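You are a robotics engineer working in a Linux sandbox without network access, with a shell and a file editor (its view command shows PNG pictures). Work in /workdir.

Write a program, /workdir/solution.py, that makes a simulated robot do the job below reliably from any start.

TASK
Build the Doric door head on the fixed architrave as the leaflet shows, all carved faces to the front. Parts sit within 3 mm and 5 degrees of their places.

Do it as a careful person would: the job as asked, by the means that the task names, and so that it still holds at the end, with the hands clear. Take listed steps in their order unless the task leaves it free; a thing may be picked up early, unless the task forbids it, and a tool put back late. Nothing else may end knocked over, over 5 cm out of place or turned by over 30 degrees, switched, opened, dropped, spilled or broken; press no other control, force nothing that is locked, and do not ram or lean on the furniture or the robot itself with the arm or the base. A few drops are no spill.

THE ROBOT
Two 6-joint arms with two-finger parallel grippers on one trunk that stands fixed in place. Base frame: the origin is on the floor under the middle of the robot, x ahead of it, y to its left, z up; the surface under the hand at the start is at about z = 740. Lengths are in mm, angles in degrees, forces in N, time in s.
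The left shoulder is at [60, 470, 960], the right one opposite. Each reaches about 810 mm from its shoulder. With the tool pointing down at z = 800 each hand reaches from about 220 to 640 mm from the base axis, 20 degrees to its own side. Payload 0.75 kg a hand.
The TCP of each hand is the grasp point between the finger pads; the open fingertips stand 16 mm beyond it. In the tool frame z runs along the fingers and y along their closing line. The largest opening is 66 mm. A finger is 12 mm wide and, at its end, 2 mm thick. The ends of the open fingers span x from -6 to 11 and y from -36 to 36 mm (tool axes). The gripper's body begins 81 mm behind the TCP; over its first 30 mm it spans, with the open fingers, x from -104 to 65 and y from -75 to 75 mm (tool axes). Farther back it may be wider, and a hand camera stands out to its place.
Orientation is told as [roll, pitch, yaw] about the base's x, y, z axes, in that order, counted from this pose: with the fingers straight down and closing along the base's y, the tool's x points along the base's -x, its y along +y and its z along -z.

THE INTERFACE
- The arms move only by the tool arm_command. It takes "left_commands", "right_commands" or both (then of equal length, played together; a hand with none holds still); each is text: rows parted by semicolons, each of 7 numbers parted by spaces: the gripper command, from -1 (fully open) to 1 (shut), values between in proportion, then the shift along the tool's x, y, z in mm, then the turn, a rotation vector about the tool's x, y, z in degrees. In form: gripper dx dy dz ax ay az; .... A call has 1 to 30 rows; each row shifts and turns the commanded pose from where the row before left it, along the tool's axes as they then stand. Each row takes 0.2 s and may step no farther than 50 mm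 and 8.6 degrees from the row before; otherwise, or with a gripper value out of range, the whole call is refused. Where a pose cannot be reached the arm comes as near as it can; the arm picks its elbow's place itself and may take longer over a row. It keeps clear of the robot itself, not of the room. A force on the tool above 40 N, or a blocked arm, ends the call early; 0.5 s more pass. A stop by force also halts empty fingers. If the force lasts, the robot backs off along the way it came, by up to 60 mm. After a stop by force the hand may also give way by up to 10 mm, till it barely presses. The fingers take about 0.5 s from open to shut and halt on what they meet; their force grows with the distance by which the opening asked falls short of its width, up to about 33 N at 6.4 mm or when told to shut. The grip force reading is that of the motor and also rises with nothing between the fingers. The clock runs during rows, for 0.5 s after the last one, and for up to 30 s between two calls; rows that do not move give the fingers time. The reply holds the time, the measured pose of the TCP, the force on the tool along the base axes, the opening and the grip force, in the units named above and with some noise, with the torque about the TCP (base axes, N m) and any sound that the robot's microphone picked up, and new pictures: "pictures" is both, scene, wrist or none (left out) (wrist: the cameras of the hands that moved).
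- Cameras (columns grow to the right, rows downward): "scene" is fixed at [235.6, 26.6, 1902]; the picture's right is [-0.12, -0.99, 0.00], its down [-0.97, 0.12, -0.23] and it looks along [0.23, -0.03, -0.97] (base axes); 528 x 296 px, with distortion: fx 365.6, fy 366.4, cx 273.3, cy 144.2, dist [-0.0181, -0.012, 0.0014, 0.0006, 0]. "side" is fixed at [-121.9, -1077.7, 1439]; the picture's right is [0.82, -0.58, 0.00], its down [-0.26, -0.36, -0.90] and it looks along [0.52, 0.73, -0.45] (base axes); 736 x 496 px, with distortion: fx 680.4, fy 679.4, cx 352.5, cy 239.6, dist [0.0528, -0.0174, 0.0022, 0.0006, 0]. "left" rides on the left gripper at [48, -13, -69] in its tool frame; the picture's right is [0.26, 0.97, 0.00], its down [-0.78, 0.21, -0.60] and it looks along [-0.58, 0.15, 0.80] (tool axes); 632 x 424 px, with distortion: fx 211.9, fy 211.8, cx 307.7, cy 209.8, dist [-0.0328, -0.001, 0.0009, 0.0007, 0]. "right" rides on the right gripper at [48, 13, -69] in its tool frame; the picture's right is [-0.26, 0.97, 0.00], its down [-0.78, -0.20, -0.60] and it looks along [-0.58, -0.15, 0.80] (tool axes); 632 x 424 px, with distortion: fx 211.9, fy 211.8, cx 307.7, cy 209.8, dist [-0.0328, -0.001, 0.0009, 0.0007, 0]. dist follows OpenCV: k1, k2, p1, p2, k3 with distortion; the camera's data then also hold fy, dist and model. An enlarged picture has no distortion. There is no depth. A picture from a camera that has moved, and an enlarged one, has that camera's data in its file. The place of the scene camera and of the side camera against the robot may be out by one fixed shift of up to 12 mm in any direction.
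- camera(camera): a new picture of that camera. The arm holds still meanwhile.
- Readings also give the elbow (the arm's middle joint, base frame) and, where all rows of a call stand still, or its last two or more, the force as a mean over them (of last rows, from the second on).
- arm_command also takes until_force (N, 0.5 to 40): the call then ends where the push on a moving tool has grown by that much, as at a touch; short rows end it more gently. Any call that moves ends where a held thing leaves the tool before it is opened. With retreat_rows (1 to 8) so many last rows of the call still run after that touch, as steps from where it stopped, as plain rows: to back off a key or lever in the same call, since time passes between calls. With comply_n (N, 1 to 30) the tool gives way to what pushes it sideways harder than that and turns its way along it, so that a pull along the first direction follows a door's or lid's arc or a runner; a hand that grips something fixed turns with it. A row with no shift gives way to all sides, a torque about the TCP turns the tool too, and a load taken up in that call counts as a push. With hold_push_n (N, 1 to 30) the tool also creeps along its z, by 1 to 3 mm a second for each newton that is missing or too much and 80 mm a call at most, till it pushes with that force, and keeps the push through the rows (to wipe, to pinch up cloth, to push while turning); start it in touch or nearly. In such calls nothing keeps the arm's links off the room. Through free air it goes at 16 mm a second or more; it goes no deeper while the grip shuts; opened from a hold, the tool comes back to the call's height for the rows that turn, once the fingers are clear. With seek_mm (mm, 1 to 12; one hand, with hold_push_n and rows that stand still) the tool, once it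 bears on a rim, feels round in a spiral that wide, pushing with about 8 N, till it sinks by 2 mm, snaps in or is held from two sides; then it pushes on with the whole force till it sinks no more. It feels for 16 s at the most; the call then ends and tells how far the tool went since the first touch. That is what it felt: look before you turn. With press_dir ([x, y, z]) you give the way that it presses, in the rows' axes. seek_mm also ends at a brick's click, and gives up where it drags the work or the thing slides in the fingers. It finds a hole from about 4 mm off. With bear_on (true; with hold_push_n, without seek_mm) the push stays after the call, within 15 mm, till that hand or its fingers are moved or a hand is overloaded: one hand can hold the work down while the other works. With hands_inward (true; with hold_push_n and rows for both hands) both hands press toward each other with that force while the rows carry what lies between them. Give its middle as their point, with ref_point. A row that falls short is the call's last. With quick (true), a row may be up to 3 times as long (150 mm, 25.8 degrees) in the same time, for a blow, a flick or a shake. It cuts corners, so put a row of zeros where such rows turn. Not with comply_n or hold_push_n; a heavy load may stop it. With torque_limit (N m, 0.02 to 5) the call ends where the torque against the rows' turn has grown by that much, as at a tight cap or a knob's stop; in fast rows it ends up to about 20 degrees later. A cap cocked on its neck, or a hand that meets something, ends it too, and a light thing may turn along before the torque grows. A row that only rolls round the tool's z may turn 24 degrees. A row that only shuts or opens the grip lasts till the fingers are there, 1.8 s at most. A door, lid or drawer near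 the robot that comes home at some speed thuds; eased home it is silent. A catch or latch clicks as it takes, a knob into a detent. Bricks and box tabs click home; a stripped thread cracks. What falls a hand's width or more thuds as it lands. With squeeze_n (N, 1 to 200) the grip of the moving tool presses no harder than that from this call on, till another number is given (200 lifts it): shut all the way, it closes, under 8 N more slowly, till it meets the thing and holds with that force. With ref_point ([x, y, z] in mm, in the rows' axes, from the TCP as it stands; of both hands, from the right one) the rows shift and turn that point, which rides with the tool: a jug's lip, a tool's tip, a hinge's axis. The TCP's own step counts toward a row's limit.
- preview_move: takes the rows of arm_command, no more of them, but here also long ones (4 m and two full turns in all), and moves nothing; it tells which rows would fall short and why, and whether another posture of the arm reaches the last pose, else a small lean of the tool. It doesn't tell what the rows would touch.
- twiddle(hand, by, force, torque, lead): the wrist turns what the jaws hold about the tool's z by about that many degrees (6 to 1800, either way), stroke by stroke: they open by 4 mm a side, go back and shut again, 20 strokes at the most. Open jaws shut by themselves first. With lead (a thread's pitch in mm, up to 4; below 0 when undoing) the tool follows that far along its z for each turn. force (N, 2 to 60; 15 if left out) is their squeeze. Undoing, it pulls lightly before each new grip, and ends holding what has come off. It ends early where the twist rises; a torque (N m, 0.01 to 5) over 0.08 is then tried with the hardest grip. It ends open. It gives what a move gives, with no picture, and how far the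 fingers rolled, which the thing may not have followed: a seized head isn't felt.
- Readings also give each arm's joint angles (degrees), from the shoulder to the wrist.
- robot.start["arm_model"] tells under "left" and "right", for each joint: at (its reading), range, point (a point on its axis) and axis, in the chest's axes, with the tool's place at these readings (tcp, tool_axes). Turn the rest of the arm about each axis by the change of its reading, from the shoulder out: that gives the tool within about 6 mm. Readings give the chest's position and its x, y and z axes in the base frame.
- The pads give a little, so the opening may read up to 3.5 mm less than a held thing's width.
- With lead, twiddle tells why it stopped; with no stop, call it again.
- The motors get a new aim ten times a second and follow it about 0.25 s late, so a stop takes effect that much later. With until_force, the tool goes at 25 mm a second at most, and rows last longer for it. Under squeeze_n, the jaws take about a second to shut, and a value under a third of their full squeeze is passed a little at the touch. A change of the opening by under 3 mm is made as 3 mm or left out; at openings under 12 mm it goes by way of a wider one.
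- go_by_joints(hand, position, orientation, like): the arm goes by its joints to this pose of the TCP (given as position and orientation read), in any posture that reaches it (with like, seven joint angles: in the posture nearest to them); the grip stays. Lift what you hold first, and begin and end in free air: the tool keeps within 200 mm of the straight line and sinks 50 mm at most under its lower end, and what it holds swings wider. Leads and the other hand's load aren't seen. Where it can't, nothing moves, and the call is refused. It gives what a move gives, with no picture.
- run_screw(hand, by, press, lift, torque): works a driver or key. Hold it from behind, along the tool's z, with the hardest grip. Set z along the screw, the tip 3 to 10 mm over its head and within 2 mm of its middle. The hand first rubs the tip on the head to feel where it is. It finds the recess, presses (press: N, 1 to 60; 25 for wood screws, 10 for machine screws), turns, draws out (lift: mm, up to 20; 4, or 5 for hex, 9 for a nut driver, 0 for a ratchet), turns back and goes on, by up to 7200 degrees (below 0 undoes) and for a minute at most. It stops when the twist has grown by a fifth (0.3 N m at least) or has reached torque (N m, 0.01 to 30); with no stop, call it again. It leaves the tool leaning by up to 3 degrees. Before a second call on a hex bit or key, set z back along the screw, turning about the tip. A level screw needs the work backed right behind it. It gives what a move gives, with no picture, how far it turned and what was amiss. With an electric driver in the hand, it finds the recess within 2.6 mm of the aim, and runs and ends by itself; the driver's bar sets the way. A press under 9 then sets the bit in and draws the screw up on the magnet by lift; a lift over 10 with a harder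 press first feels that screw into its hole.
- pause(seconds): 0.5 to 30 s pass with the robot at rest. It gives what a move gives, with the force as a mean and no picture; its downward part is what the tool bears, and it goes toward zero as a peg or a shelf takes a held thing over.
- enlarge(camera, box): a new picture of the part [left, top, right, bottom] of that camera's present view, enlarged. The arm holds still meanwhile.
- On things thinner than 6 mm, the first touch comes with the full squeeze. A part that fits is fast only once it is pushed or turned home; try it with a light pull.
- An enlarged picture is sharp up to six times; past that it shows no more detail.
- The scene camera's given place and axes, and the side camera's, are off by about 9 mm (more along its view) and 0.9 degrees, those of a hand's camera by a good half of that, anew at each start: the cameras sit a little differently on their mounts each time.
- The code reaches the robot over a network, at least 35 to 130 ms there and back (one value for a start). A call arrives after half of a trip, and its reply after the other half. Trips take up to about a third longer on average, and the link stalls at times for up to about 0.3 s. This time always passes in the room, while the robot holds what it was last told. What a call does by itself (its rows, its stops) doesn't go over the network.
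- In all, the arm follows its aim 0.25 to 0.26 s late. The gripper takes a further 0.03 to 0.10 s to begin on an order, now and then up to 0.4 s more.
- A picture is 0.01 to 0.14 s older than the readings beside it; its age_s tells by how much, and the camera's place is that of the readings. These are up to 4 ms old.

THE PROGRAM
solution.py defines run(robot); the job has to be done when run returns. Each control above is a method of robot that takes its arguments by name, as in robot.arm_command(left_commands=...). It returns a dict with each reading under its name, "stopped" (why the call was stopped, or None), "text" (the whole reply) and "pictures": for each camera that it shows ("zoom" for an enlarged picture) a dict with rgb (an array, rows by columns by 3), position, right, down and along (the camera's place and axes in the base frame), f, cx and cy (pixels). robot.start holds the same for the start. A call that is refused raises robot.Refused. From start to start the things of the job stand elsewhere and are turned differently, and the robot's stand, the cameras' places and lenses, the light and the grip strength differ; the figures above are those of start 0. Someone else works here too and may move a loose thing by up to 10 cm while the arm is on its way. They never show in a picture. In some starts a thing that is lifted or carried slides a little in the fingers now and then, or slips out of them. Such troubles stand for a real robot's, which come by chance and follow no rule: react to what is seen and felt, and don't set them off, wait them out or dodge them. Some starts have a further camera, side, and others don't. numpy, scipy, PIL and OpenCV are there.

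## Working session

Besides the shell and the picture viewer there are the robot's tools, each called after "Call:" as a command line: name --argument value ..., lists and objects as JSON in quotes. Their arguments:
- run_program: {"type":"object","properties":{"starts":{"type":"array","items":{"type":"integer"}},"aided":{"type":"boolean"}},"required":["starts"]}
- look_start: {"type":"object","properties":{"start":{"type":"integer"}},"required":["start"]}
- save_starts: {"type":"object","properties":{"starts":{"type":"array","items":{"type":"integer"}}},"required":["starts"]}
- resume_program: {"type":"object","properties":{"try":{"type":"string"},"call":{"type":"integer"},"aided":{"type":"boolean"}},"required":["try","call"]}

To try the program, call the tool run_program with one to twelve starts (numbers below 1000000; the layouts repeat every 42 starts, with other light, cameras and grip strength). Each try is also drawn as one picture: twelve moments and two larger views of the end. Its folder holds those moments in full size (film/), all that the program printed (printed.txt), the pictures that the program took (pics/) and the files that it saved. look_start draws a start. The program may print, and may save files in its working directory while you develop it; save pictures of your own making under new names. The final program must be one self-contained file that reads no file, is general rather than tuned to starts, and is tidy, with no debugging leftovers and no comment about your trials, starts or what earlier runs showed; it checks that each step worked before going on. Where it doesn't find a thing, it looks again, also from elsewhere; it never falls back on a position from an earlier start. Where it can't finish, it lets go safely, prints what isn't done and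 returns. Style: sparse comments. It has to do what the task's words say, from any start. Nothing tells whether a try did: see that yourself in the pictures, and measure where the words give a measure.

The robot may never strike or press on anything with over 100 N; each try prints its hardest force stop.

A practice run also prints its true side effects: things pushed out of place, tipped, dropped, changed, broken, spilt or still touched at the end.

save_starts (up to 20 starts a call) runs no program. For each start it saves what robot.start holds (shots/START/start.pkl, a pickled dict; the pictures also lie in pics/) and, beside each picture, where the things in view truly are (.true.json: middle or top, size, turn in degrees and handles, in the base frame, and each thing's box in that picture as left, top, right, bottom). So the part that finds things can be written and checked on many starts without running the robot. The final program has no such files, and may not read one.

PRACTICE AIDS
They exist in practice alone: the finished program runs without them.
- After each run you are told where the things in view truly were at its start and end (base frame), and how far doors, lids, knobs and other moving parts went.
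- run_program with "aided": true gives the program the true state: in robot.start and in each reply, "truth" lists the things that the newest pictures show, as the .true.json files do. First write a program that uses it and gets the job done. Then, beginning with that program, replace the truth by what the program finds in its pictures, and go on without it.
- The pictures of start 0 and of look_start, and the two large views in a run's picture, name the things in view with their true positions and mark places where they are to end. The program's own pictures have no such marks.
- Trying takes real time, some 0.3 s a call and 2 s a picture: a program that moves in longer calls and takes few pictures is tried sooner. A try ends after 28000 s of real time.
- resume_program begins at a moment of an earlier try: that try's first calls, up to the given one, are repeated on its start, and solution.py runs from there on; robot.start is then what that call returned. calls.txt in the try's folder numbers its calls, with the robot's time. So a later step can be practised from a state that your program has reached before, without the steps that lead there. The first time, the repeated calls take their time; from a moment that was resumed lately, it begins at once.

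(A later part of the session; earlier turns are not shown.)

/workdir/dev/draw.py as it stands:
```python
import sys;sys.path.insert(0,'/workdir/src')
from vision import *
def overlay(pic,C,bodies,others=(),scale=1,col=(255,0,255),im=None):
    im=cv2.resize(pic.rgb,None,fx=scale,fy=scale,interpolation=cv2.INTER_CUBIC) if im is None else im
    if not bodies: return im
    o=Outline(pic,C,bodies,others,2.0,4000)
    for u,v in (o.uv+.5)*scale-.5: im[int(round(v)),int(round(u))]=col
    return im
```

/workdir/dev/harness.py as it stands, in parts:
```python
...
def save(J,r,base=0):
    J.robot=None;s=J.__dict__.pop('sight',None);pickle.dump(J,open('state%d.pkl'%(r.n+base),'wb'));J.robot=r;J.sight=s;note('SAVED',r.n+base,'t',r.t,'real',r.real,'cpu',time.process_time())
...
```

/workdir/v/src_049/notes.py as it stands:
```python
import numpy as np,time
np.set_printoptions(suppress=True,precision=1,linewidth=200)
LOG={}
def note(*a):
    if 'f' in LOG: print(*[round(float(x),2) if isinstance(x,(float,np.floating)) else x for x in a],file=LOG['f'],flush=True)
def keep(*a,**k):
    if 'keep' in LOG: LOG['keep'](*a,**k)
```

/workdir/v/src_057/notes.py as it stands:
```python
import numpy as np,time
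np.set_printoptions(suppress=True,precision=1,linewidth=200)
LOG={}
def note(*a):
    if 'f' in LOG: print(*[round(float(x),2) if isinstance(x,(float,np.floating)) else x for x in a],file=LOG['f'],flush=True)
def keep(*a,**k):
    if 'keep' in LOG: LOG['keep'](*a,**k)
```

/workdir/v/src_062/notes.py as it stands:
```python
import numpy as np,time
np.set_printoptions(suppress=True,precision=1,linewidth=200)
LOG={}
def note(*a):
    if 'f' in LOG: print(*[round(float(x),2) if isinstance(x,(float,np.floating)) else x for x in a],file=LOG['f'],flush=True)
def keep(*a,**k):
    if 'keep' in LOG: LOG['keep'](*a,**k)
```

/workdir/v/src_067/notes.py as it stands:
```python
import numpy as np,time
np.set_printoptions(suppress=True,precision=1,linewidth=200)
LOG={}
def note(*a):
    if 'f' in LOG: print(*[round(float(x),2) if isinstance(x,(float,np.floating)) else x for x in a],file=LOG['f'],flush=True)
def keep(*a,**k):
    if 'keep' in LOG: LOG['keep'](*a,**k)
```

View /workdir/v/last.png

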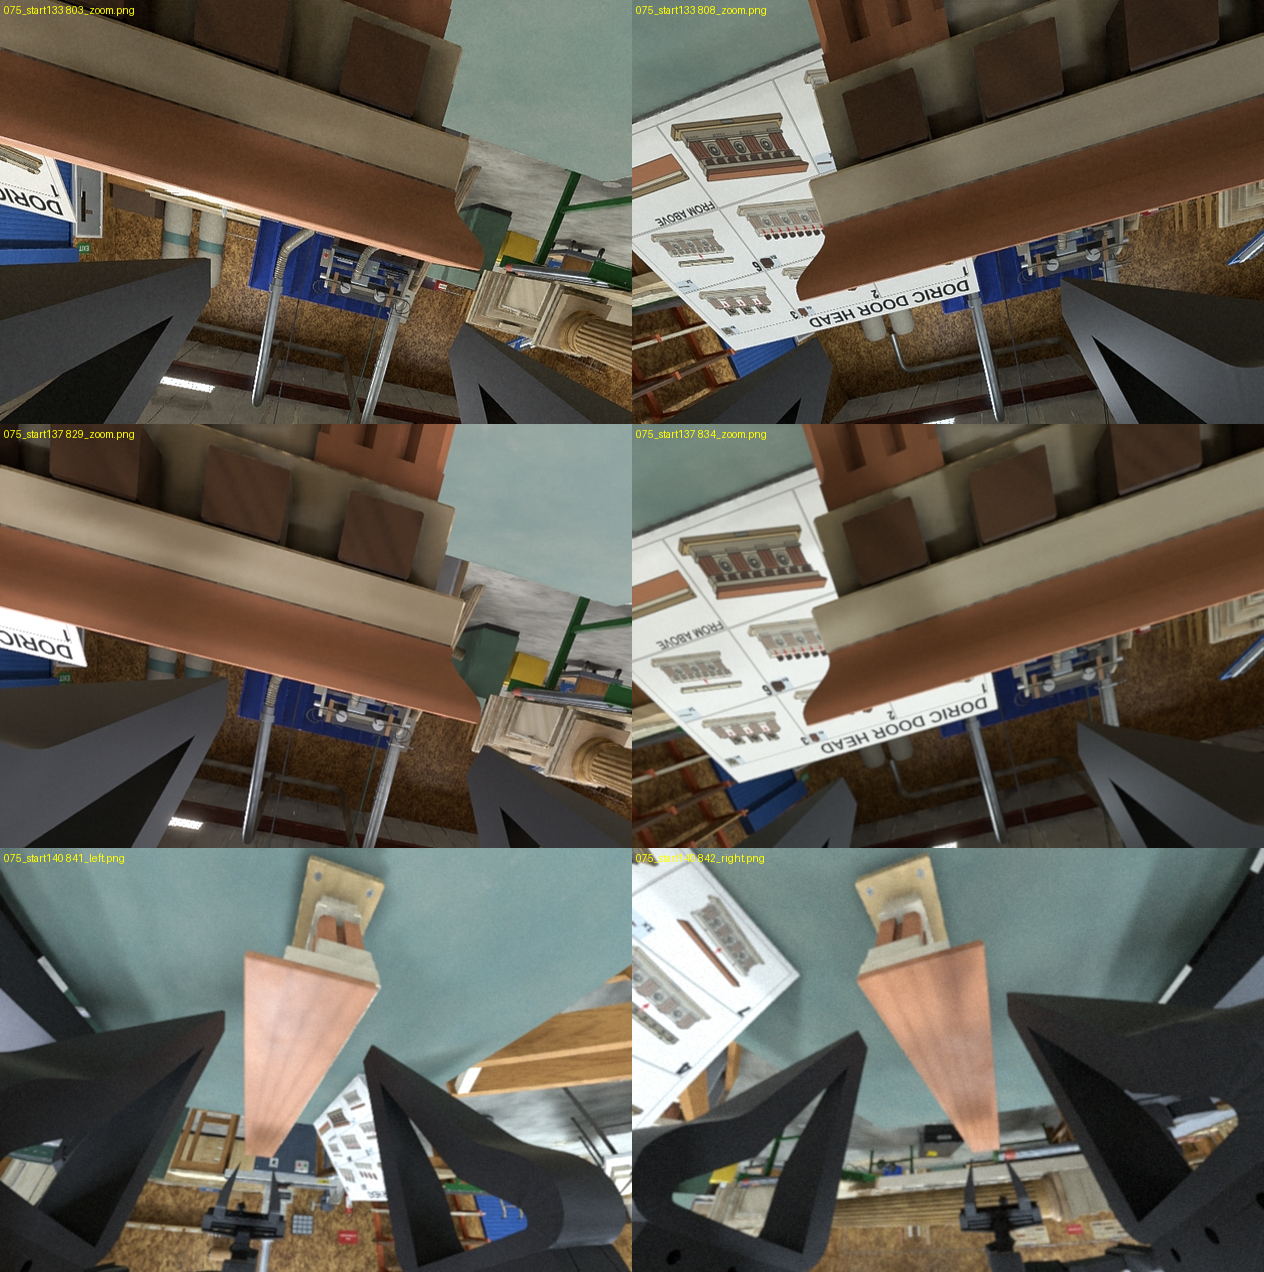

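```bash
cd /workdir; cat runs/075_start142/printed.txt | cut -c1-200; sed -n 300,372p runs/075_start142/calls.txt | cut -c1-150; ls runs/075_start142/pics | tail -30; cat dev/harness.py
```

```text
Setback: a move was stopped: stopped in row 7 (left hand): the held thing left the tool; the commanded pose is now the measured one
Setback: no grasp is found for the band
Setback: no grasp is found for the band
Setback: no grasp is found for the band
Setback: no grasp is found for the band
Setback: no grasp is found for the band
Setback: no grasp is found for the band
Setback: no grasp is found for the band
Not seated: 1 x band, 8 x dentil, 1 x corona, 1 x crown
300 497.4 s arm_command
301 497.4 s camera
302 499.5 s arm_command
303 500.9 s arm_command
304 506.3 s arm_command
305 507.1 s arm_command
306 508.5 s arm_command
307 510.5 s arm_command
308 510.6 s camera
309 510.8 s camera
310 514.5 s arm_command
311 514.5 s camera
312 516.6 s arm_command
313 518.0 s arm_command
314 520.0 s arm_command
315 520.1 s camera
316 522.8 s arm_command
317 524.2 s arm_command
318 526.6 s arm_command
319 528.0 s arm_command
320 530.4 s arm_command
321 531.2 s go_by_joints
322 536.5 s arm_command
323 536.5 s camera
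324 536.6 s enlarge
325 536.7 s enlarge
326 536.8 s enlarge
327 536.9 s enlarge
328 537.0 s enlarge
329 537.1 s enlarge
330 537.1 s enlarge
331 537.2 s enlarge
332 537.3 s enlarge
333 537.4 s enlarge
334 547.9 s arm_command
335 548.0 s camera
336 550.9 s arm_command
337 551.0 s camera
338 551.2 s camera
339 553.0 s arm_command
340 555.4 s arm_command
341 560.4 s arm_command
342 560.5 s camera
343 560.6 s enlarge
344 560.7 s enlarge
345 560.8 s enlarge
346 560.9 s enlarge
347 561.0 s enlarge
348 561.1 s enlarge
349 561.1 s enlarge
350 561.3 s enlarge
351 561.4 s enlarge
352 561.5 s enlarge
353 572.1 s arm_command
354 572.2 s camera
355 575.1 s arm_command
356 575.2 s camera
357 575.4 s camera
358 577.2 s arm_command
359 579.6 s arm_command
360 584.4 s arm_command
361 584.5 s camera
362 584.6 s enlarge
363 584.7 s enlarge
364 584.8 s enlarge
365 584.9 s enlarge
366 584.9 s enlarge
367 585.0 s enlarge
368 585.1 s enlarge
369 585.2 s enlarge
370 585.3 s enlarge
371 585.4 s enlarge
372 595.7 s arm_command
467_scene.json
467_scene.png
471_scene.json
471_scene.png
472_zoom.json
472_zoom.png
473_zoom.json
473_zoom.png
474_zoom.json
474_zoom.png
475_zoom.json
475_zoom.png
476_zoom.json
476_zoom.png
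477_zoom.json
477_zoom.png
478_zoom.json
478_zoom.png
479_zoom.json
479_zoom.png
480_zoom.json
480_zoom.png
481_zoom.json
481_zoom.png
483_left.json
483_left.png
485_left.json
485_left.png
486_scene.json
486_scene.png
import sys,os,time,traceback;sys.path.insert(0,'/workdir/dev')
from spy import *
import notes
from job import *
from draw import overlay
class Stop(Exception): pass
def start(robot,spy=True,base=0,until=None,limit=99):
    r=Spy(robot) if spy else robot;notes.LOG['f']=open('log.txt','w');n=[0];f=open('seen.pkl','wb')
    def keep(tag,pics,C=None,bodies=None,extra=None):
        if tag=='state':
            save(pics,r,base)
            if until and until(pics): raise Stop
            return
        if tag=='setback':
            note('SETBACK',r.n+base,str(pics).replace('a move was stopped: stopped ','')[:110]);n[0]+=1
            if not isinstance(pics,Setback): note(traceback.format_exc())
            if n[0]>=limit: raise Stop
            return
        if tag=='survey': cv2.imwrite('survey%d.jpg'%r.n,overlay(pics,C,bodies)[...,::-1]);return
        d=dict(tag=tag,n=r.n,k=len(pics),C=C,bodies=[(b.kind,b.T.copy(),b.seat) for b in bodies])
        if tag=='look': d.update(arm=extra.name,tool=extra.tool(),gap=extra.gap,q=extra.q,x=extra.x,held=bodies.index(extra.held) if extra.held else None);notes.note('   #',r.n)
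        pickle.dump(d,f);f.flush()
    notes.LOG['keep']=keep
    return r
def save(J,r,base=0):
    J.robot=None;s=J.__dict__.pop('sight',None);pickle.dump(J,open('state%d.pkl'%(r.n+base),'wb'));J.robot=r;J.sight=s;note('SAVED',r.n+base,'t',r.t,'real',r.real,'cpu',time.process_time())
def restore(path,r):
    J=pickle.load(open(path,'rb'));J.robot=r
    for b in J.bodies: b.shape=SHAPES[b.kind];b.__dict__.setdefault('doubtful',False)
    if 'eye' not in J.__dict__:
        first=pickle.load(open(os.path.dirname(path)+'/calls.pkl','rb'))[2]
        if 'scene' in first['pictures']: J.eye=vec(*first['pictures']['scene']['position'])
    for k,v in Job(R0).__dict__.items(): J.__dict__.setdefault(k,v)
    for a in J.both: a.calibrated=True
    return J
class R0: start=pickle.load(open('/workdir/shots/0/start.pkl','rb'))
def drive(robot,state=None,limit=14,until=None,before=None):
    base=int(state.split('state')[-1][:-4]) if state else 0;r=start(robot,True,base,until,limit)
    J=restore('/workdir/runs/'+state,r) if state else Job(r)
    try:
        if before: before(J)
        J.work();J.finish();note('DONE',J.undone())
    except Stop: note('DONE stopped')
    except Exception: note(traceback.format_exc())
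    save(J,r,base)
def dropper(p,seed=0,kinds=None,lo=0.1):
    "practice only: lets carried parts fall, to exercise the recovery"
    def before(J):
        import random
        R=random.Random(seed+int(abs(J.robot.start['left_position'][0])*10));cls=type(J);carry=cls.carry;follow=cls.follow;S={}
        def my_carry(self,arms,T):
            S['on']=arms if R.random()<p and (not kinds or arms[0].held.kind in kinds) else None
            try: return carry(self,arms,T)
            finally: S['on']=None
        def my_follow(self,paths,rest=1,learn=1.0):
            arms=S.get('on')
            if not arms or rest!=2 or arms[0] not in paths: return follow(self,paths,rest,learn)
            S['on']=None;n=len(paths[arms[0]]);k=max(1,int(R.uniform(lo,1.05)*n));arm=R.choice(arms)
            follow(self,{a:P[:k] for a,P in paths.items()},0)
            body=arm.held;note('DROPPED',body.kind,body.middle,k,n)
            held={a:a.held for a in self.both}
            for a in self.both: a.held=None
            self.grip({arm:66},3);self.grip({arm:0},1)
            for a in self.both: a.held=held[a]
            raise Setback('test drop')
        cls.carry=my_carry;cls.follow=my_follow
    return before

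def stock(J):
    try: J.take_stock()
    except Setback as e: note('SETBACK',e); J.take_stock()
def front(J):
    out=[]
    for arm in J.both:
        spot=apply(J.seat_pose('corona'),vec(-170*arm.side,-29,12));J.watch(arm,spot);J.look(arm,spot+lattice((0,),(-60,60),(-45,45)))
        (w,z),C=J.sight
        out.append(cv2.resize(np.ascontiguousarray(z.rgb[::-1,::-1,::-1]),(760,510)))
    cv2.imwrite('front.png',np.hstack(out));raise Stop
```

```bash
cd /workdir; python - <<'E'
import glob
from PIL import Image,ImageDraw
ps=sorted(glob.glob('runs/075_start142/pics/*.png'),key=lambda p:int(p.split('/')[-1].split('_')[0]))
sel=[p for p in ps if 300<=int(p.split('/')[-1].split('_')[0])<=358 and not p.endswith('zoom.png')]
print([p.split('/')[-1] for p in sel])
W=Image.new('RGB',(3*632,424*((len(sel)+2)//3)))
for i,p in enumerate(sel):
    W.paste(Image.open(p).convert('RGB'),(632*(i%3),424*(i//3)));ImageDraw.Draw(W).text((632*(i%3)+4,424*(i//3)+4),p.split('/')[-1],fill='yellow')
W.save('v/m.png');print(W.size)
E
```

```text
['301_right.png', '313_right.png', '316_right.png', '322_right.png', '326_left.png', '330_right.png', '332_scene.png', '335_left.png', '342_left.png', '343_scene.png', '345_left.png', '349_left.png', '357_scene.png']
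(1896, 2120)
```

```bash
cd /workdir; python - <<'E'
import glob
from PIL import Image,ImageDraw
ps=sorted(glob.glob('runs/075_start142/pics/*.png'),key=lambda p:int(p.split('/')[-1].split('_')[0]))
sel=[p for p in ps if 343<=int(p.split('/')[-1].split('_')[0])<=392 and not p.endswith('zoom.png')]
print([p.split('/')[-1] for p in sel])
sel=sel[:9]
W=Image.new('RGB',(3*632,424*((len(sel)+2)//3)))
for i,p in enumerate(sel):
    W.paste(Image.open(p).convert('RGB'),(632*(i%3),424*(i//3)));ImageDraw.Draw(W).text((632*(i%3)+4,424*(i//3)+4),p.split('/')[-1],fill='yellow')
W.save('v/m.png');print(W.size)
E
```

```text
['343_scene.png', '345_left.png', '349_left.png', '357_scene.png', '369_left.png', '371_left.png', '372_scene.png', '376_scene.png', '388_left.png', '390_left.png', '391_scene.png']
(1896, 1272)
```

View /workdir/v/m.png

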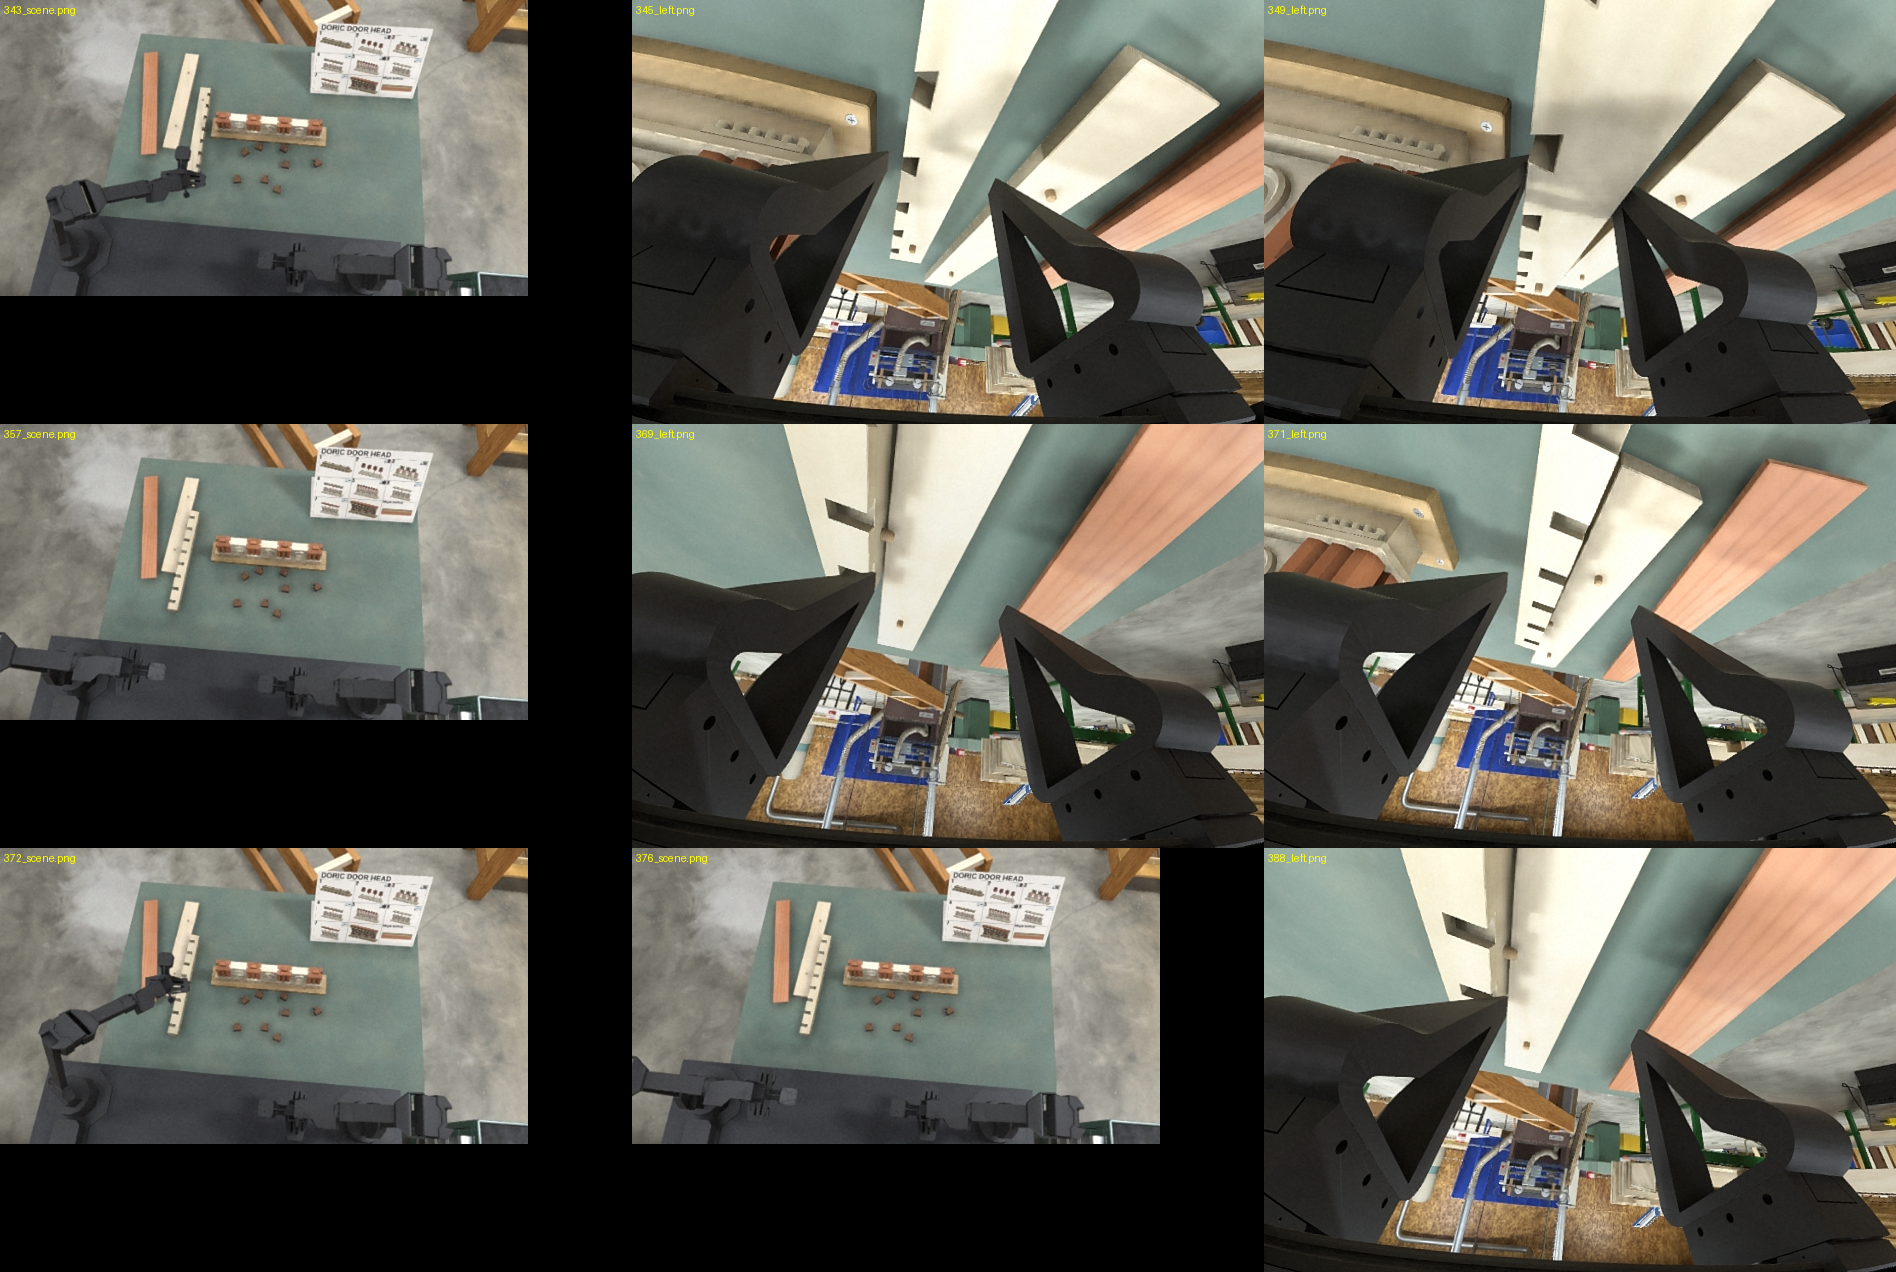

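```bash
cd /workdir; cat src/overhead.py src/arms.py
```

```text
from arms import *


# ---------------------------------------------------------------- the view from above

FAR_X, LEFT_Y, DEPTH = 1040, 700, 900


def table_hue(pic, C):
    uv = pic.project(apply(inv(C), lattice(range(240, 800, 20), range(-500, 500, 20), [TABLE_Z])))
    hues = sample(pic.hue, uv[None])[0][pic.inside(uv)]
    return np.median(hues[hues[:, 0] < np.percentile(hues[:, 0], 70)], 0)


def overhead(robot, fix):
    """Enlarged scene pictures, stitched into a view straight down with one pixel to the millimetre."""
    data = robot.camera(camera='scene')['pictures']['scene']
    wide = Picture(data)
    C = fix @ wide.given
    x, y, height = C[:3, 3] - TABLE_Z * UP
    axes = np.array([[0, -1, 0], [-1, 0, 0], [0, 0, -1.0]])
    K = np.array([[height, 0, LEFT_Y - y], [0, height, FAR_X - x], [0, 0, 1]])
    spots = lattice(range(200, 961, 20), range(-580, 581, 20), (TABLE_Z, TABLE_Z + 80))
    uv = wide.project(apply(inv(C), spots))
    uv = uv[wide.inside(uv, 0)]
    tile, first = wide.size / 4, uv.min(0)
    views = [data]
    for cell in np.unique((uv - first) // (0.93 * tile), axis=0):
        corner = np.clip(first + 0.93 * tile * cell - 2, 0, wide.size - tile).astype(int)
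        views.append(robot.enlarge(camera='scene', box=[*corner.tolist(), *(corner + tile).astype(int).tolist()])['pictures']['zoom'])

    def warped(v, image, flags=cv2.INTER_CUBIC, border=cv2.BORDER_REPLICATE):
        k = np.array([[v['f'], 0, v['cx']], [0, v.get('fy', v['f']), v['cy']], [0, 0, 1]])
        warp = K @ axes @ (fix @ camera_pose(v))[:3, :3] @ np.linalg.inv(k)
        return cv2.warpPerspective(image, warp, (2 * LEFT_Y, DEPTH), flags=flags, borderMode=border)

    table = table_hue(wide, C)
    under, ratio = warped(data, wide.rgb), warped(data, np.exp(cv2.dilate(wide.redness(table), np.ones((3, 3))) + table[0]))
    rgb = np.zeros_like(under)
    for v in views:
        covers = warped(v, v['rgb'][..., 0] | 1, cv2.INTER_NEAREST, cv2.BORDER_CONSTANT) > 0
        layer, below = warped(v, v['rgb'])[covers] + 6.0, under[covers] + 6.0
        cut = layer > GLARE + 6
        sound = ~cut.any(1) & (below.max(1) < GLARE)
        if sound.any():
            # each picture has its own exposure; channels that are cut off get the wide picture's colour
            layer *= np.median(below[sound][::20] / layer[sound][::20], 0)
            least = np.c_[layer[:, 1] * ratio[covers], layer[:, 0] / ratio[covers], layer[:, 2]]
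            rgb[covers] = np.clip(0.75 * np.maximum(layer, least * cut) - 6, 1, 255)
    return Picture(dict(rgb=rgb, f=height, cx=K[0, 2], cy=K[1, 2], position=C[:3, 3], right=axes[0], down=axes[1], along=axes[2]))


TINTS = dict(leaflet=(0.06, 0.9), architrave=(0.08, 0.36), corona=(0.08, 0.3), band=(0.08, 0.3), crown=(0.27, 0.9),
             triglyph=(0.28, 0.9), panel=(0.07, 0.29), dentil=(0.24, 0.62))
LYING = spread((15, 15, 0.2), (0.2, 0.2, 15))


def halved(image):
    return cv2.resize(image, None, fx=0.5, fy=0.5, interpolation=cv2.INTER_AREA)


def laid(shape, R, spot):
    """The pose of a part turned by R that rests with its middle over a spot."""
    p = spot - R @ shape.middle
    p[2] = spot[2] - (shape.corners @ R[2]).min()
    return pose(R, p)


class TopView:
    """Finds parts in the view from above by their tint and outline; it works at half size."""

    def __init__(self, pic, C):
        self.pic, self.C = pic, C
        self.red = halved(pic.red - np.median(pic.red[150:750, 200:1200]))
        green = ((np.abs(self.red) < 0.055) & (pic.rgb[::2, ::2, 1] > 0)).astype('u1')
        _, labels, stats, _ = cv2.connectedComponentsWithStats(cv2.morphologyEx(green, cv2.MORPH_OPEN, np.ones((9, 9))))
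        table = cv2.minAreaRect(hull2(np.argwhere(labels == 1 + stats[1:, 4].argmax())[:, ::-1]))
        self.spare = cv2.fillConvexPoly(np.zeros(green.shape, 'f4'), hull2(cv2.boxPoints(table)), 1)
        self.known = []

    def silhouette(self, body):
        uv = [(self.pic.project(apply(inv(self.C) @ body.T, piece)) - 0.5) / 2 for piece in body.shape.pieces]
        corner = np.floor(np.vstack(uv).min(0)).astype(int) - 3
        mask = np.zeros((np.ceil(np.vstack(uv).max(0)).astype(int) + 4 - corner)[::-1], 'u1')
        for points in uv:
            cv2.fillConvexPoly(mask, hull2(8 * (points - corner)), 1, shift=3)
        return mask, corner

    def claim(self, body):
        mask, corner = self.silhouette(body)
        self.spare *= 1 - cv2.warpAffine(cv2.dilate(mask, np.ones((3, 3))), np.c_[np.eye(2), corner], self.spare.shape[::-1])
        self.known.append(body)

    def tint(self, kind):
        lo, hi = TINTS[kind]
        tint = np.clip(np.minimum(self.red - lo, hi - self.red) / 0.03, -1, 1)
        if kind == 'leaflet':
            tint = cv2.morphologyEx(cv2.morphologyEx(tint, cv2.MORPH_CLOSE, np.ones((5, 5))), cv2.MORPH_OPEN, np.ones((49, 49)))
        return tint * self.spare

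    def slide(self, body, tint, reach):
        """The best place for a body within `reach` pixels, and how well its silhouette suits there."""
        mask, corner = self.silhouette(body)
        ring = cv2.dilate(mask, np.ones((5, 5))) - mask
        pattern, r = (mask / mask.sum() - 0.6 * (body.kind != 'leaflet') * ring / ring.sum()).astype('f4'), int(reach / 2)
        window = cv2.warpAffine(tint, np.c_[np.eye(2), r - corner], (mask.shape[1] + 2 * r, mask.shape[0] + 2 * r))
        _, score, _, (u, v) = cv2.minMaxLoc(cv2.matchTemplate(window, pattern, cv2.TM_CCORR))
        middle = body.middle
        spot = self.spot(self.pic.project(apply(inv(self.C), middle[None]))[0] + 2 * vec(u - r, v - r), middle[2])
        return score / 1.6, body.moved(at(*(spot - middle)) @ body.T)

    def spot(self, uv, z):
        ray = self.C[:3, :3] @ self.pic.rays(uv)[0]
        return self.C[:3, 3] + ray * (z - self.C[2, 3]) / ray[2]

    def blobs(self, tint, area):
        """The patches of a tint that cover more than so many pixels, each with a pixel deep inside it."""
        _, labels, stats, _ = cv2.connectedComponentsWithStats(cv2.morphologyEx((tint > 0).astype('u1'), cv2.MORPH_OPEN, np.ones((4, 4))))
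        for i in np.argsort(-stats[1:, 4]) + 1:
            if 4 * stats[i, 4] > area:
                depth = cv2.distanceTransform((labels == i).astype('u1'), cv2.DIST_L2, 3)
                core = np.argwhere(depth > 0.75 * depth.max())
                yield tuple(stats[i]), 2.0 * core[norm(core - core.mean(0)).argmin(), ::-1]

    def refine(self, body, tint):
        if body.kind == 'leaflet':
            return self.slide(body, tint, 6)
        fit = Fit([self.pic], self.C, None, [body], {body: (body.T, LYING)}, self.known, (4, 3, 2, 1.2, 0.8, 0.8), 200)
        body = body.moved(fit.T[body])
        return max(self.slide(body, tint, 3)[0], 0) * fit.score, body

    def explain(self, kind, blob, tint, rests):
        """The pose of that kind of part that suits a blob best."""
        shape = SHAPES[kind]
        spot, size = np.r_[self.spot(blob, TABLE_Z + shape.middle[2])[:2], TABLE_Z], norm(shape.hi - shape.lo)
        yaws = np.arange(-105, -74, 1.5) if kind in ('leaflet', 'architrave') else np.arange(0, 360, 2.5 if size > 200 else 12)
        tried = [self.slide(Body(kind, laid(shape, rz(yaw) @ R, spot)), tint, min(0.5 * size, 120)) for R in rests for yaw in yaws]
        tried.sort(key=lambda t: -t[0])
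        picked = []
        for score, body in tried:
            if score > max(0.2, tried[0][0] - 0.2) and all(max(apart(body.T, other.T)[1], norm(body.middle - other.middle)) > 28 for other in picked):
                picked.append(body)
        results = [self.refine(self.slide(body, tint, 10)[1], tint) for body in picked[:4 + 4 * len(rests)]]
        return max(((score * (1 if body.T[2, 2] > 0.9 else 0.9), body) for score, body in results), default=(0, None), key=lambda r: r[0])

    def find(self, kind, count, tumbled=False):
        """Up to `count` parts of a kind among what is not yet claimed."""
        sizes = np.sort(SHAPES[kind].hi - SHAPES[kind].lo)
        rests = RESTS[:1 if not tumbled else 4 if sizes[2] > 200 else 6]
        found, results = [], {}
        while len(found) < count:
            tint = self.tint(kind)
            blobs = self.blobs(tint, 0.3 * sizes[0] * sizes[2 if sizes[2] > 200 else 1])
            results = {key: results.get(key) or self.explain(kind, blob, tint, rests) for key, blob in blobs}
            score, body = max(results.values(), default=(0, None), key=lambda r: r[0])
            if score < 0.17:
                break
            note('  found', kind, score, body.middle, rotvec(body.T[:3, :3]))  #D
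            self.claim(body)
            found.append(body)
            results = {key: r for key, r in results.items() if r[1] is None or norm(r[1].middle - body.middle) > 2 * sizes[2]}
        return found


class CloseView(TopView):
    """The same for a hand's picture, in which a stray part may also be seen against the known ones."""

    def __init__(self, pic, C, known):
        self.pic, self.C = pic, C
        hue = halved(pic.hue)
        uv = 2.0 * np.argwhere(np.ones(hue.shape[:2]))[:, ::-1] + 0.5
        self.stuff = cast(known, C[:3, 3], pic.rays(uv) @ C[:3, :3].T)[1].reshape(hue.shape[:2])
        self.red = halved(pic.redness(np.median(np.vstack([hue[self.stuff == TABLE], (0, 0)]), 0)))

    def tint(self, kind):
        own, behind = REDNESS[SHAPES[kind].stuff[0]], REDNESS[self.stuff]
        self.spare = cv2.erode(((self.stuff < PAPER) & (np.abs(own - behind) > 0.15)).astype('f4'), np.ones((3, 3)))
        unlike = np.clip((np.abs(self.red - behind) - np.where(self.stuff == TABLE, 0, 0.14)) / 0.03, -1, 1)
        return np.minimum(super().tint(kind), unlike * self.spare).astype('f4')
from vision import *
from notes import *


# ---------------------------------------------------------------- the arms: calibration and control

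PAD = vec(2, 0, 8)


class Setback(Exception):
    """A step didn't work; the state has to be looked at afresh."""


class Arm:
    """One arm. Its true tool pose is base * chain(readings + offsets), learnt from what its camera sees."""
    OPEN = 66.0
    FRICTION = vec(0.13, 0.84, 0.32, 0.18, 0.12, 0.11)
    # joint offsets, camera mount, base, and joint errors that hold only near one posture
    DOUBT = np.r_[1.2, 1.2, 1.2, 2, 2, 2.5, [5] * 3, [0.5] * 3, 16, 16, 2, 0.3, 0.3, 1, 0.05, 0.08, 0.1, 0.12, 0.12, 0.12]

    def __init__(self, name, start):
        self.name, self.side = name, 1 if name == 'left' else -1
        self.chain = Chain(vec(*start['arm_model'][name]['point'][1]) + np.round(start['chest position']))
        self.x, self.cov = np.zeros(24), np.diag(self.DOUBT ** 2)
        self.opening, self.known_aim, self.parked, self.calibrated = self.OPEN, False, False, False
        self.held = self.hold = self.taken = self.release = None
        self.q = self.aim = None
        self.read(start)
        self.lens = inv(self.chain.tool(self.q)) @ camera_pose(start['pictures'][name])
        self.aim, self.bias, self.heading = self.q.copy(), np.zeros(6), np.zeros(6)

    def read(self, reply):
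        roll, pitch, yaw = reply[self.name + '_orientation']
        q = self.chain.joints(pose(rz(yaw) @ ry(pitch) @ rx(roll) @ DOWN, reply[self.name + '_position']))
        if self.q is not None:
            self.forget(np.exp(-(np.abs(q - self.q).max() / 25) ** 2))
        self.q, self.gap, self.angles = q, reply[self.name + '_finger_gap'], reply[self.name + '_joint angles']

    def forget(self, keep):
        scale = np.r_[np.ones(18), np.full(6, keep)]
        self.x, self.cov = self.x * scale, self.cov * np.outer(scale, scale) + np.diag((1 - scale ** 2) * self.DOUBT ** 2)

    def base(self):
        return nudge(np.eye(4), self.x[12:18], self.chain.shoulder)

    def tool(self, q=None):
        return self.base() @ self.chain.tool((self.q if q is None else q) + self.x[:6] + self.x[18:])

    def joints(self, T):
        return self.chain.joints(inv(self.base()) @ T) - self.x[:6] - self.x[18:]

    def mount(self):
        return nudge(self.lens, self.x[6:12], self.lens[:3, 3])

    def expect(self, q):
        """The camera's pose at these readings, its covariance and its slope against the calibration."""
        T = self.tool(q)
        C = T @ self.mount()
        J = self.chain.jacobian(q + self.x[:6], apply(inv(self.base()), C[:3, 3]))
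        base = np.eye(6)
        base[:3, 3:] = np.cross(np.eye(3), C[:3, 3] - self.chain.shoulder).T * RAD
        H = np.hstack([J, np.kron(np.eye(2), T[:3, :3]), base, J])
        return C, H @ self.cov @ H.T + spread(0.15, 0.05), H

    def learn(self, q, seen, seen_cov):
        C, S, H = self.expect(q)
        gain = self.cov @ H.T @ np.linalg.inv(S)
        change = gain @ offset(seen, C, C[:3, 3])
        self.x = self.x + change
        self.cov = self.cov - gain @ (S - seen_cov) @ gain.T + np.diag((0.04 * change) ** 2 + (0.002 * self.DOUBT) ** 2)

    def sag(self, q):
        _, points, _ = self.chain.frames(q)
        elbow, wrist = norm((points[2:4] - points[0])[:, :2])
        return vec(0, -0.0013 * elbow - 0.0018 * wrist, -0.0017 * (wrist - elbow), 0, 0, 0)

    def lead(self, path):
        """The aims that draw the joints along a path against their friction."""
        aims, last = [], self.q.copy()
        for q in path:
            moves = np.abs(q - last) > 0.02
            self.heading = np.where(moves, np.sign(q - last), self.heading)
            last = np.where(moves, q, last)
            aims.append(q + self.bias + self.sag(q) + self.heading * self.FRICTION)
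        return aims

    def note_lag(self, share):
        """Whatever a joint trails its aim by, beyond its sag and friction, is put down to bias."""
        self.bias = self.bias + share * (self.aim - self.q - self.sag(self.q) - self.heading * self.FRICTION - self.bias)

    def correction(self, error, about, weights):
        """Joint changes for a small error; joints that would have to turn round are left out where they can be."""
        J, e = weights @ self.chain.jacobian(self.q, about), weights @ error
        best = (e @ e, np.zeros(6))
        for used in product((0, 1), repeat=6):
            A = J * used
            d = np.linalg.solve(A.T @ A + 0.3 * np.eye(6), A.T @ e)
            slop = (0.03 + 0.15 * self.FRICTION * (d * self.heading < 0)) * norm(A, 0)
            cost = norm(A @ d - e) ** 2 + slop @ slop
            if cost < best[0]:
                best = (cost, d)
        return best[1]

    def rows(self, aims):
        rows, T = [], self.chain.tool(self.aim)
        for aim in aims:
            step = inv(T) @ self.chain.tool(aim)
            T = T @ step
            rows.append(' '.join('%.4f' % v for v in (1 - 2 * self.opening / self.OPEN, *step[:3, 3], *rotvec(step[:3, :3]))))
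        return ';'.join(rows)


class Arms:
    def __init__(self, robot):
        self.robot = robot
        self.both = [Arm(name, robot.start) for name in ('left', 'right')]

    def read(self, reply):
        for arm in self.both:
            arm.read(reply)
            if arm.held:
                arm.held.T = arm.tool() @ arm.hold
        return reply

    def take_aim(self, arm):
        """Makes the robot's commanded pose a known one again; for free air only."""
        if not arm.known_aim:
            aim = arm.q + arm.sag(arm.q)
            T = arm.chain.tool(aim)
            R = T[:3, :3] @ DOWN
            turns = vec(np.arctan2(R[2, 1], R[2, 2]), -np.arcsin(R[2, 0]), np.arctan2(R[1, 0], R[0, 0])) / RAD
            try:
                self.read(self.robot.go_by_joints(hand=arm.name, position=T[:3, 3].tolist(), orientation=turns.tolist(),
                                                  like=list(arm.angles)))
            except self.robot.Refused:
                return
            arm.aim, arm.bias, arm.heading, arm.known_aim = aim, np.zeros(6), np.zeros(6), True

    def send(self, aims, rest=1, **options):
        """Plays equally long lists of joint aims, cut into rows that the robot takes."""
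        paths = {arm: [arm.aim] for arm in aims}
        for step in zip(*aims.values()):
            n = 1
            for (arm, path), aim in zip(paths.items(), step):
                mm, deg = apart(arm.chain.tool(path[-1]), arm.chain.tool(aim))
                n = max(n, int(max(mm / 44, deg / 7.8, np.abs(aim - path[-1]).max() / 12)) + 1)
            for path, aim in zip(paths.values(), step):
                path += list(np.linspace(path[-1], aim, n + 1)[1:])
        paths = {arm: path[1:] + path[-1:] * rest for arm, path in paths.items()}
        for i in range(0, max(map(len, paths.values())), 30):
            rows = {arm.name + '_commands': arm.rows(path[i:i + 30]) for arm, path in paths.items()}
            reply = self.read(self.robot.arm_command(**rows, **options))
            for arm, path in paths.items():
                arm.aim = path[i:i + 30][-1]
            if reply['stopped']:
                for arm in paths:
                    arm.aim, arm.bias, arm.known_aim = arm.q + arm.sag(arm.q), np.zeros(6), False
                raise Setback('a move was stopped: %s' % reply['stopped'])
            if any(arm.held and arm.gap < 12 for arm in paths):
                raise Setback('a part has slipped out')

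    def follow(self, paths, rest=1, learn=1.0):
        self.send({arm: arm.lead(path) for arm, path in paths.items()}, rest)
        for arm in paths:
            arm.note_lag(learn)

    def glide(self, goals, step=12.0, **options):
        """Moves the tools along straight lines."""
        n = max(int(max(mm / step, deg / 6)) + 1 for mm, deg in (apart(arm.tool(), T) for arm, T in goals.items()))
        self.follow({arm: [arm.joints(blend(arm.tool(), T, (i + 1) / n)) for i in range(n)] for arm, T in goals.items()}, **options)

    def settle(self, goals, slack, turn, axes=None, points=None, tries=4):
        """Brings the tools to their goals within `slack` mm along the axes.

        Tells by how many times that it missed; infinite if something is in the way.
        """
        for attempt in range(tries + 1):
            paths, worst = {}, 0
            for arm, T in goals.items():
                weights = np.kron(np.eye(2), (T[:3, :3] if axes is None else axes).T) / np.r_[slack, [turn] * 3][:, None]
                about = apply(arm.tool(), points[arm] if points else PAD)
                error = offset(T, arm.tool(), about)
                note('   settle', arm.name[0], error, np.abs(weights @ error).max())  #D
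                if attempt and norm(error[:3]) > 8:
                    return np.inf
                worst = max(worst, np.abs(weights @ error).max())
                if np.abs(weights @ error).max() > 1:
                    paths[arm] = [arm.q + 0.85 * arm.correction(error, about, weights)]
            if not paths or attempt == tries:
                return worst
            self.follow(paths)

    def grip(self, openings, wait=2):
        for arm, mm in openings.items():
            arm.opening = float(np.clip(mm, 0, arm.OPEN))
        self.send({arm: [arm.aim] for arm in openings}, wait)
```

```bash
cd /workdir; cat src/geometry.py | sed -n 1,148p; cat dev/sub.py; cat dev/build.py
```

```text
from collections import Counter
from itertools import product

import cv2
import numpy as np
from scipy.spatial import ConvexHull, cKDTree

RAD = np.pi / 180
DOWN = np.diag([-1.0, 1.0, -1.0])
UP = np.array([0.0, 0.0, 1.0])
TABLE_Z = 740.0


# ---------------------------------------------------------------- poses (4 x 4, mm and degrees)

def vec(*a):
    return np.array(a, float)


def lattice(xs, ys, zs):
    return np.array(list(product(xs, ys, zs)), float)


def norm(v, axis=-1):
    return np.linalg.norm(v, axis=axis)


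def unit(v):
    return v / norm(v)[..., None]


def rot(v):
    return cv2.Rodrigues(np.asarray(v, float) * RAD)[0]


def rotvec(R):
    v = vec(R[2, 1] - R[1, 2], R[0, 2] - R[2, 0], R[1, 0] - R[0, 1]) / 2
    sin, cos = norm(v), (np.trace(R) - 1) / 2
    if cos < -0.999:
        return cv2.Rodrigues(np.ascontiguousarray(R))[0].ravel() / RAD
    return v * np.arctan2(sin, cos) / RAD / max(sin, 1e-12)


def rx(deg):
    return rot((deg, 0, 0))


def ry(deg):
    return rot((0, deg, 0))


def rz(deg):
    return rot((0, 0, deg))


def pose(R=None, p=(0, 0, 0)):
    T = np.eye(4)
    if R is not None:
        T[:3, :3] = R
    T[:3, 3] = p
    return T


def at(x=0.0, y=0.0, z=0.0):
    return pose(None, (x, y, z))


def inv(T):
    return pose(T[:3, :3].T, -T[:3, :3].T @ T[:3, 3])


def apply(T, P):
    if T.ndim > 2:
        return P @ T[:, :3, :3].transpose(0, 2, 1) + T[:, None, :3, 3]
    return P @ T[:3, :3].T + T[:3, 3]


def raised(T, by):
    return at(z=by) @ T


def apart(A, B):
    return norm(A[:3, 3] - B[:3, 3]), norm(rotvec(A[:3, :3].T @ B[:3, :3]))


def blend(A, B, s):
    return pose(A[:3, :3] @ rot(s * rotvec(A[:3, :3].T @ B[:3, :3])), (1 - s) * A[:3, 3] + s * B[:3, 3])


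def nudge(T, d, about):
    """T shifted by d[:3] and turned by d[3:] about a point."""
    R = rot(d[3:])
    return pose(R @ T[:3, :3], about + R @ (T[:3, 3] - about) + d[:3])


def offset(T, T0, about):
    """The nudge that takes T0 to T."""
    D = T @ inv(T0)
    return np.r_[apply(D, about) - about, rotvec(D[:3, :3])]


def spread(mm, deg):
    return np.diag(np.r_[np.broadcast_to(mm, 3), np.broadcast_to(deg, 3)] ** 2.0)


class Chain:
    """An arm's joints: azimuth, shoulder, elbow, forearm roll, wrist pitch, wrist roll."""
    UPPER, FORE, HAND, CRANK = 305.94, 300.0, 199.7, 11.31
    LOW = vec(-115, -90, 24, -150, 14, -165)
    HIGH = vec(115, 66, 160, 150, 118, 165)
    FLANGE = np.array([[0, 0, 1.0], [0, 1, 0], [-1, 0, 0]])

    def __init__(self, shoulder):
        self.shoulder = shoulder

    def frames(self, q):
        R1 = rz(q[0])
        elbow = self.shoulder + R1 @ ry(q[1] + self.CRANK)[:, 2] * self.UPPER
        R3 = R1 @ ry(q[1] + q[2] - 90)
        wrist = elbow + R3[:, 0] * self.FORE
        R4 = R3 @ rx(q[3])
        R5 = R4 @ ry(q[4])
        T = pose(R5 @ rx(q[5]) @ self.FLANGE, wrist + R5[:, 0] * self.HAND)
        axes = np.array([UP, R1[:, 1], R1[:, 1], R3[:, 0], R4[:, 1], R5[:, 0]])
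        return T, np.array([self.shoulder, self.shoulder, elbow, wrist, wrist, wrist]), axes

    def tool(self, q):
        return self.frames(q)[0]

    def jacobian(self, q, about):
        _, points, axes = self.frames(q)
        return np.vstack([np.cross(axes, about - points).T * RAD, axes.T])

    def joints(self, T):
        """The angles for one tool pose or for an array of them; out of reach, the arm is straight."""
        x, y, z = np.moveaxis(T[..., :3, 3] - T[..., :3, 2] * self.HAND - self.shoulder, -1, 0)
        azimuth = np.arctan2(y, x)
        bend = np.arccos(np.clip((x * x + y * y + z * z - self.UPPER ** 2 - self.FORE ** 2) / (2 * self.UPPER * self.FORE), -1, 1))
        lean = np.arctan2(np.hypot(x, y), z) - np.arctan2(self.FORE * np.sin(bend), self.UPPER + self.FORE * np.cos(bend))
        out = np.stack([np.cos(azimuth), np.sin(azimuth), 0 * x], -1)
        along = out * np.sin(lean + bend)[..., None] + UP * np.cos(lean + bend)[..., None]
        across = np.cross(UP, out)
        M = np.stack([along, across, np.cross(along, across)], -2) @ T[..., :3, :3] @ self.FLANGE.T
        return np.stack([azimuth, lean - self.CRANK * RAD, bend + self.CRANK * RAD, np.arctan2(M[..., 1, 0], -M[..., 2, 0]),
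                         np.arccos(np.clip(M[..., 0, 0], -1, 1)), np.arctan2(M[..., 0, 1], M[..., 0, 2])], -1) / RAD

    def allows(self, q, slack=0.0):
        return ((q > self.LOW - slack) & (q < self.HIGH + slack)).all(-1)
def sub(path,*pairs):
    path='/workdir/src/'+path;s=open(path).read()
    for a,b in pairs:
        assert s.count(a)==1,(path,a,s.count(a));s=s.replace(a,b)
    open(path,'w').write(s)
def between(path,a,b,new):
    path='/workdir/src/'+path;s=open(path).read();i=s.index(a);j=s.index(b,i) if b else len(s)
    open(path,'w').write(s[:i]+new+s[j:])
import re
out,imports=[],[]
for m in 'geometry shapes vision arms overhead planning world handling job'.split():
    lines=[]
    for l in open('/workdir/src/%s.py'%m).read().split('\n'):
        if l.endswith('#D') or re.match(r'from \w+ import \*',l): continue
        if m!='geometry' and re.match(r'(from|import) ',l): imports.append(l);continue
        lines.append(l)
    out.append('\n'.join(lines).strip('\n'))
s='\n\n\n'.join(out)+'\n'
s=s.replace('from scipy.spatial import','\n'.join(imports+['from scipy.spatial import']),1)
s=re.sub(r'(from scipy.*\n)+',lambda m:''.join(sorted(m.group(0).splitlines(True))),s,1)
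s=open('/workdir/src/header.txt').read()+s
open('/workdir/solution.py','w').write(s);compile(s,'solution.py','exec');print(s.count('\n'),'lines')
assert 'note(' not in s.replace('denote','') and 'keep(' not in s
```

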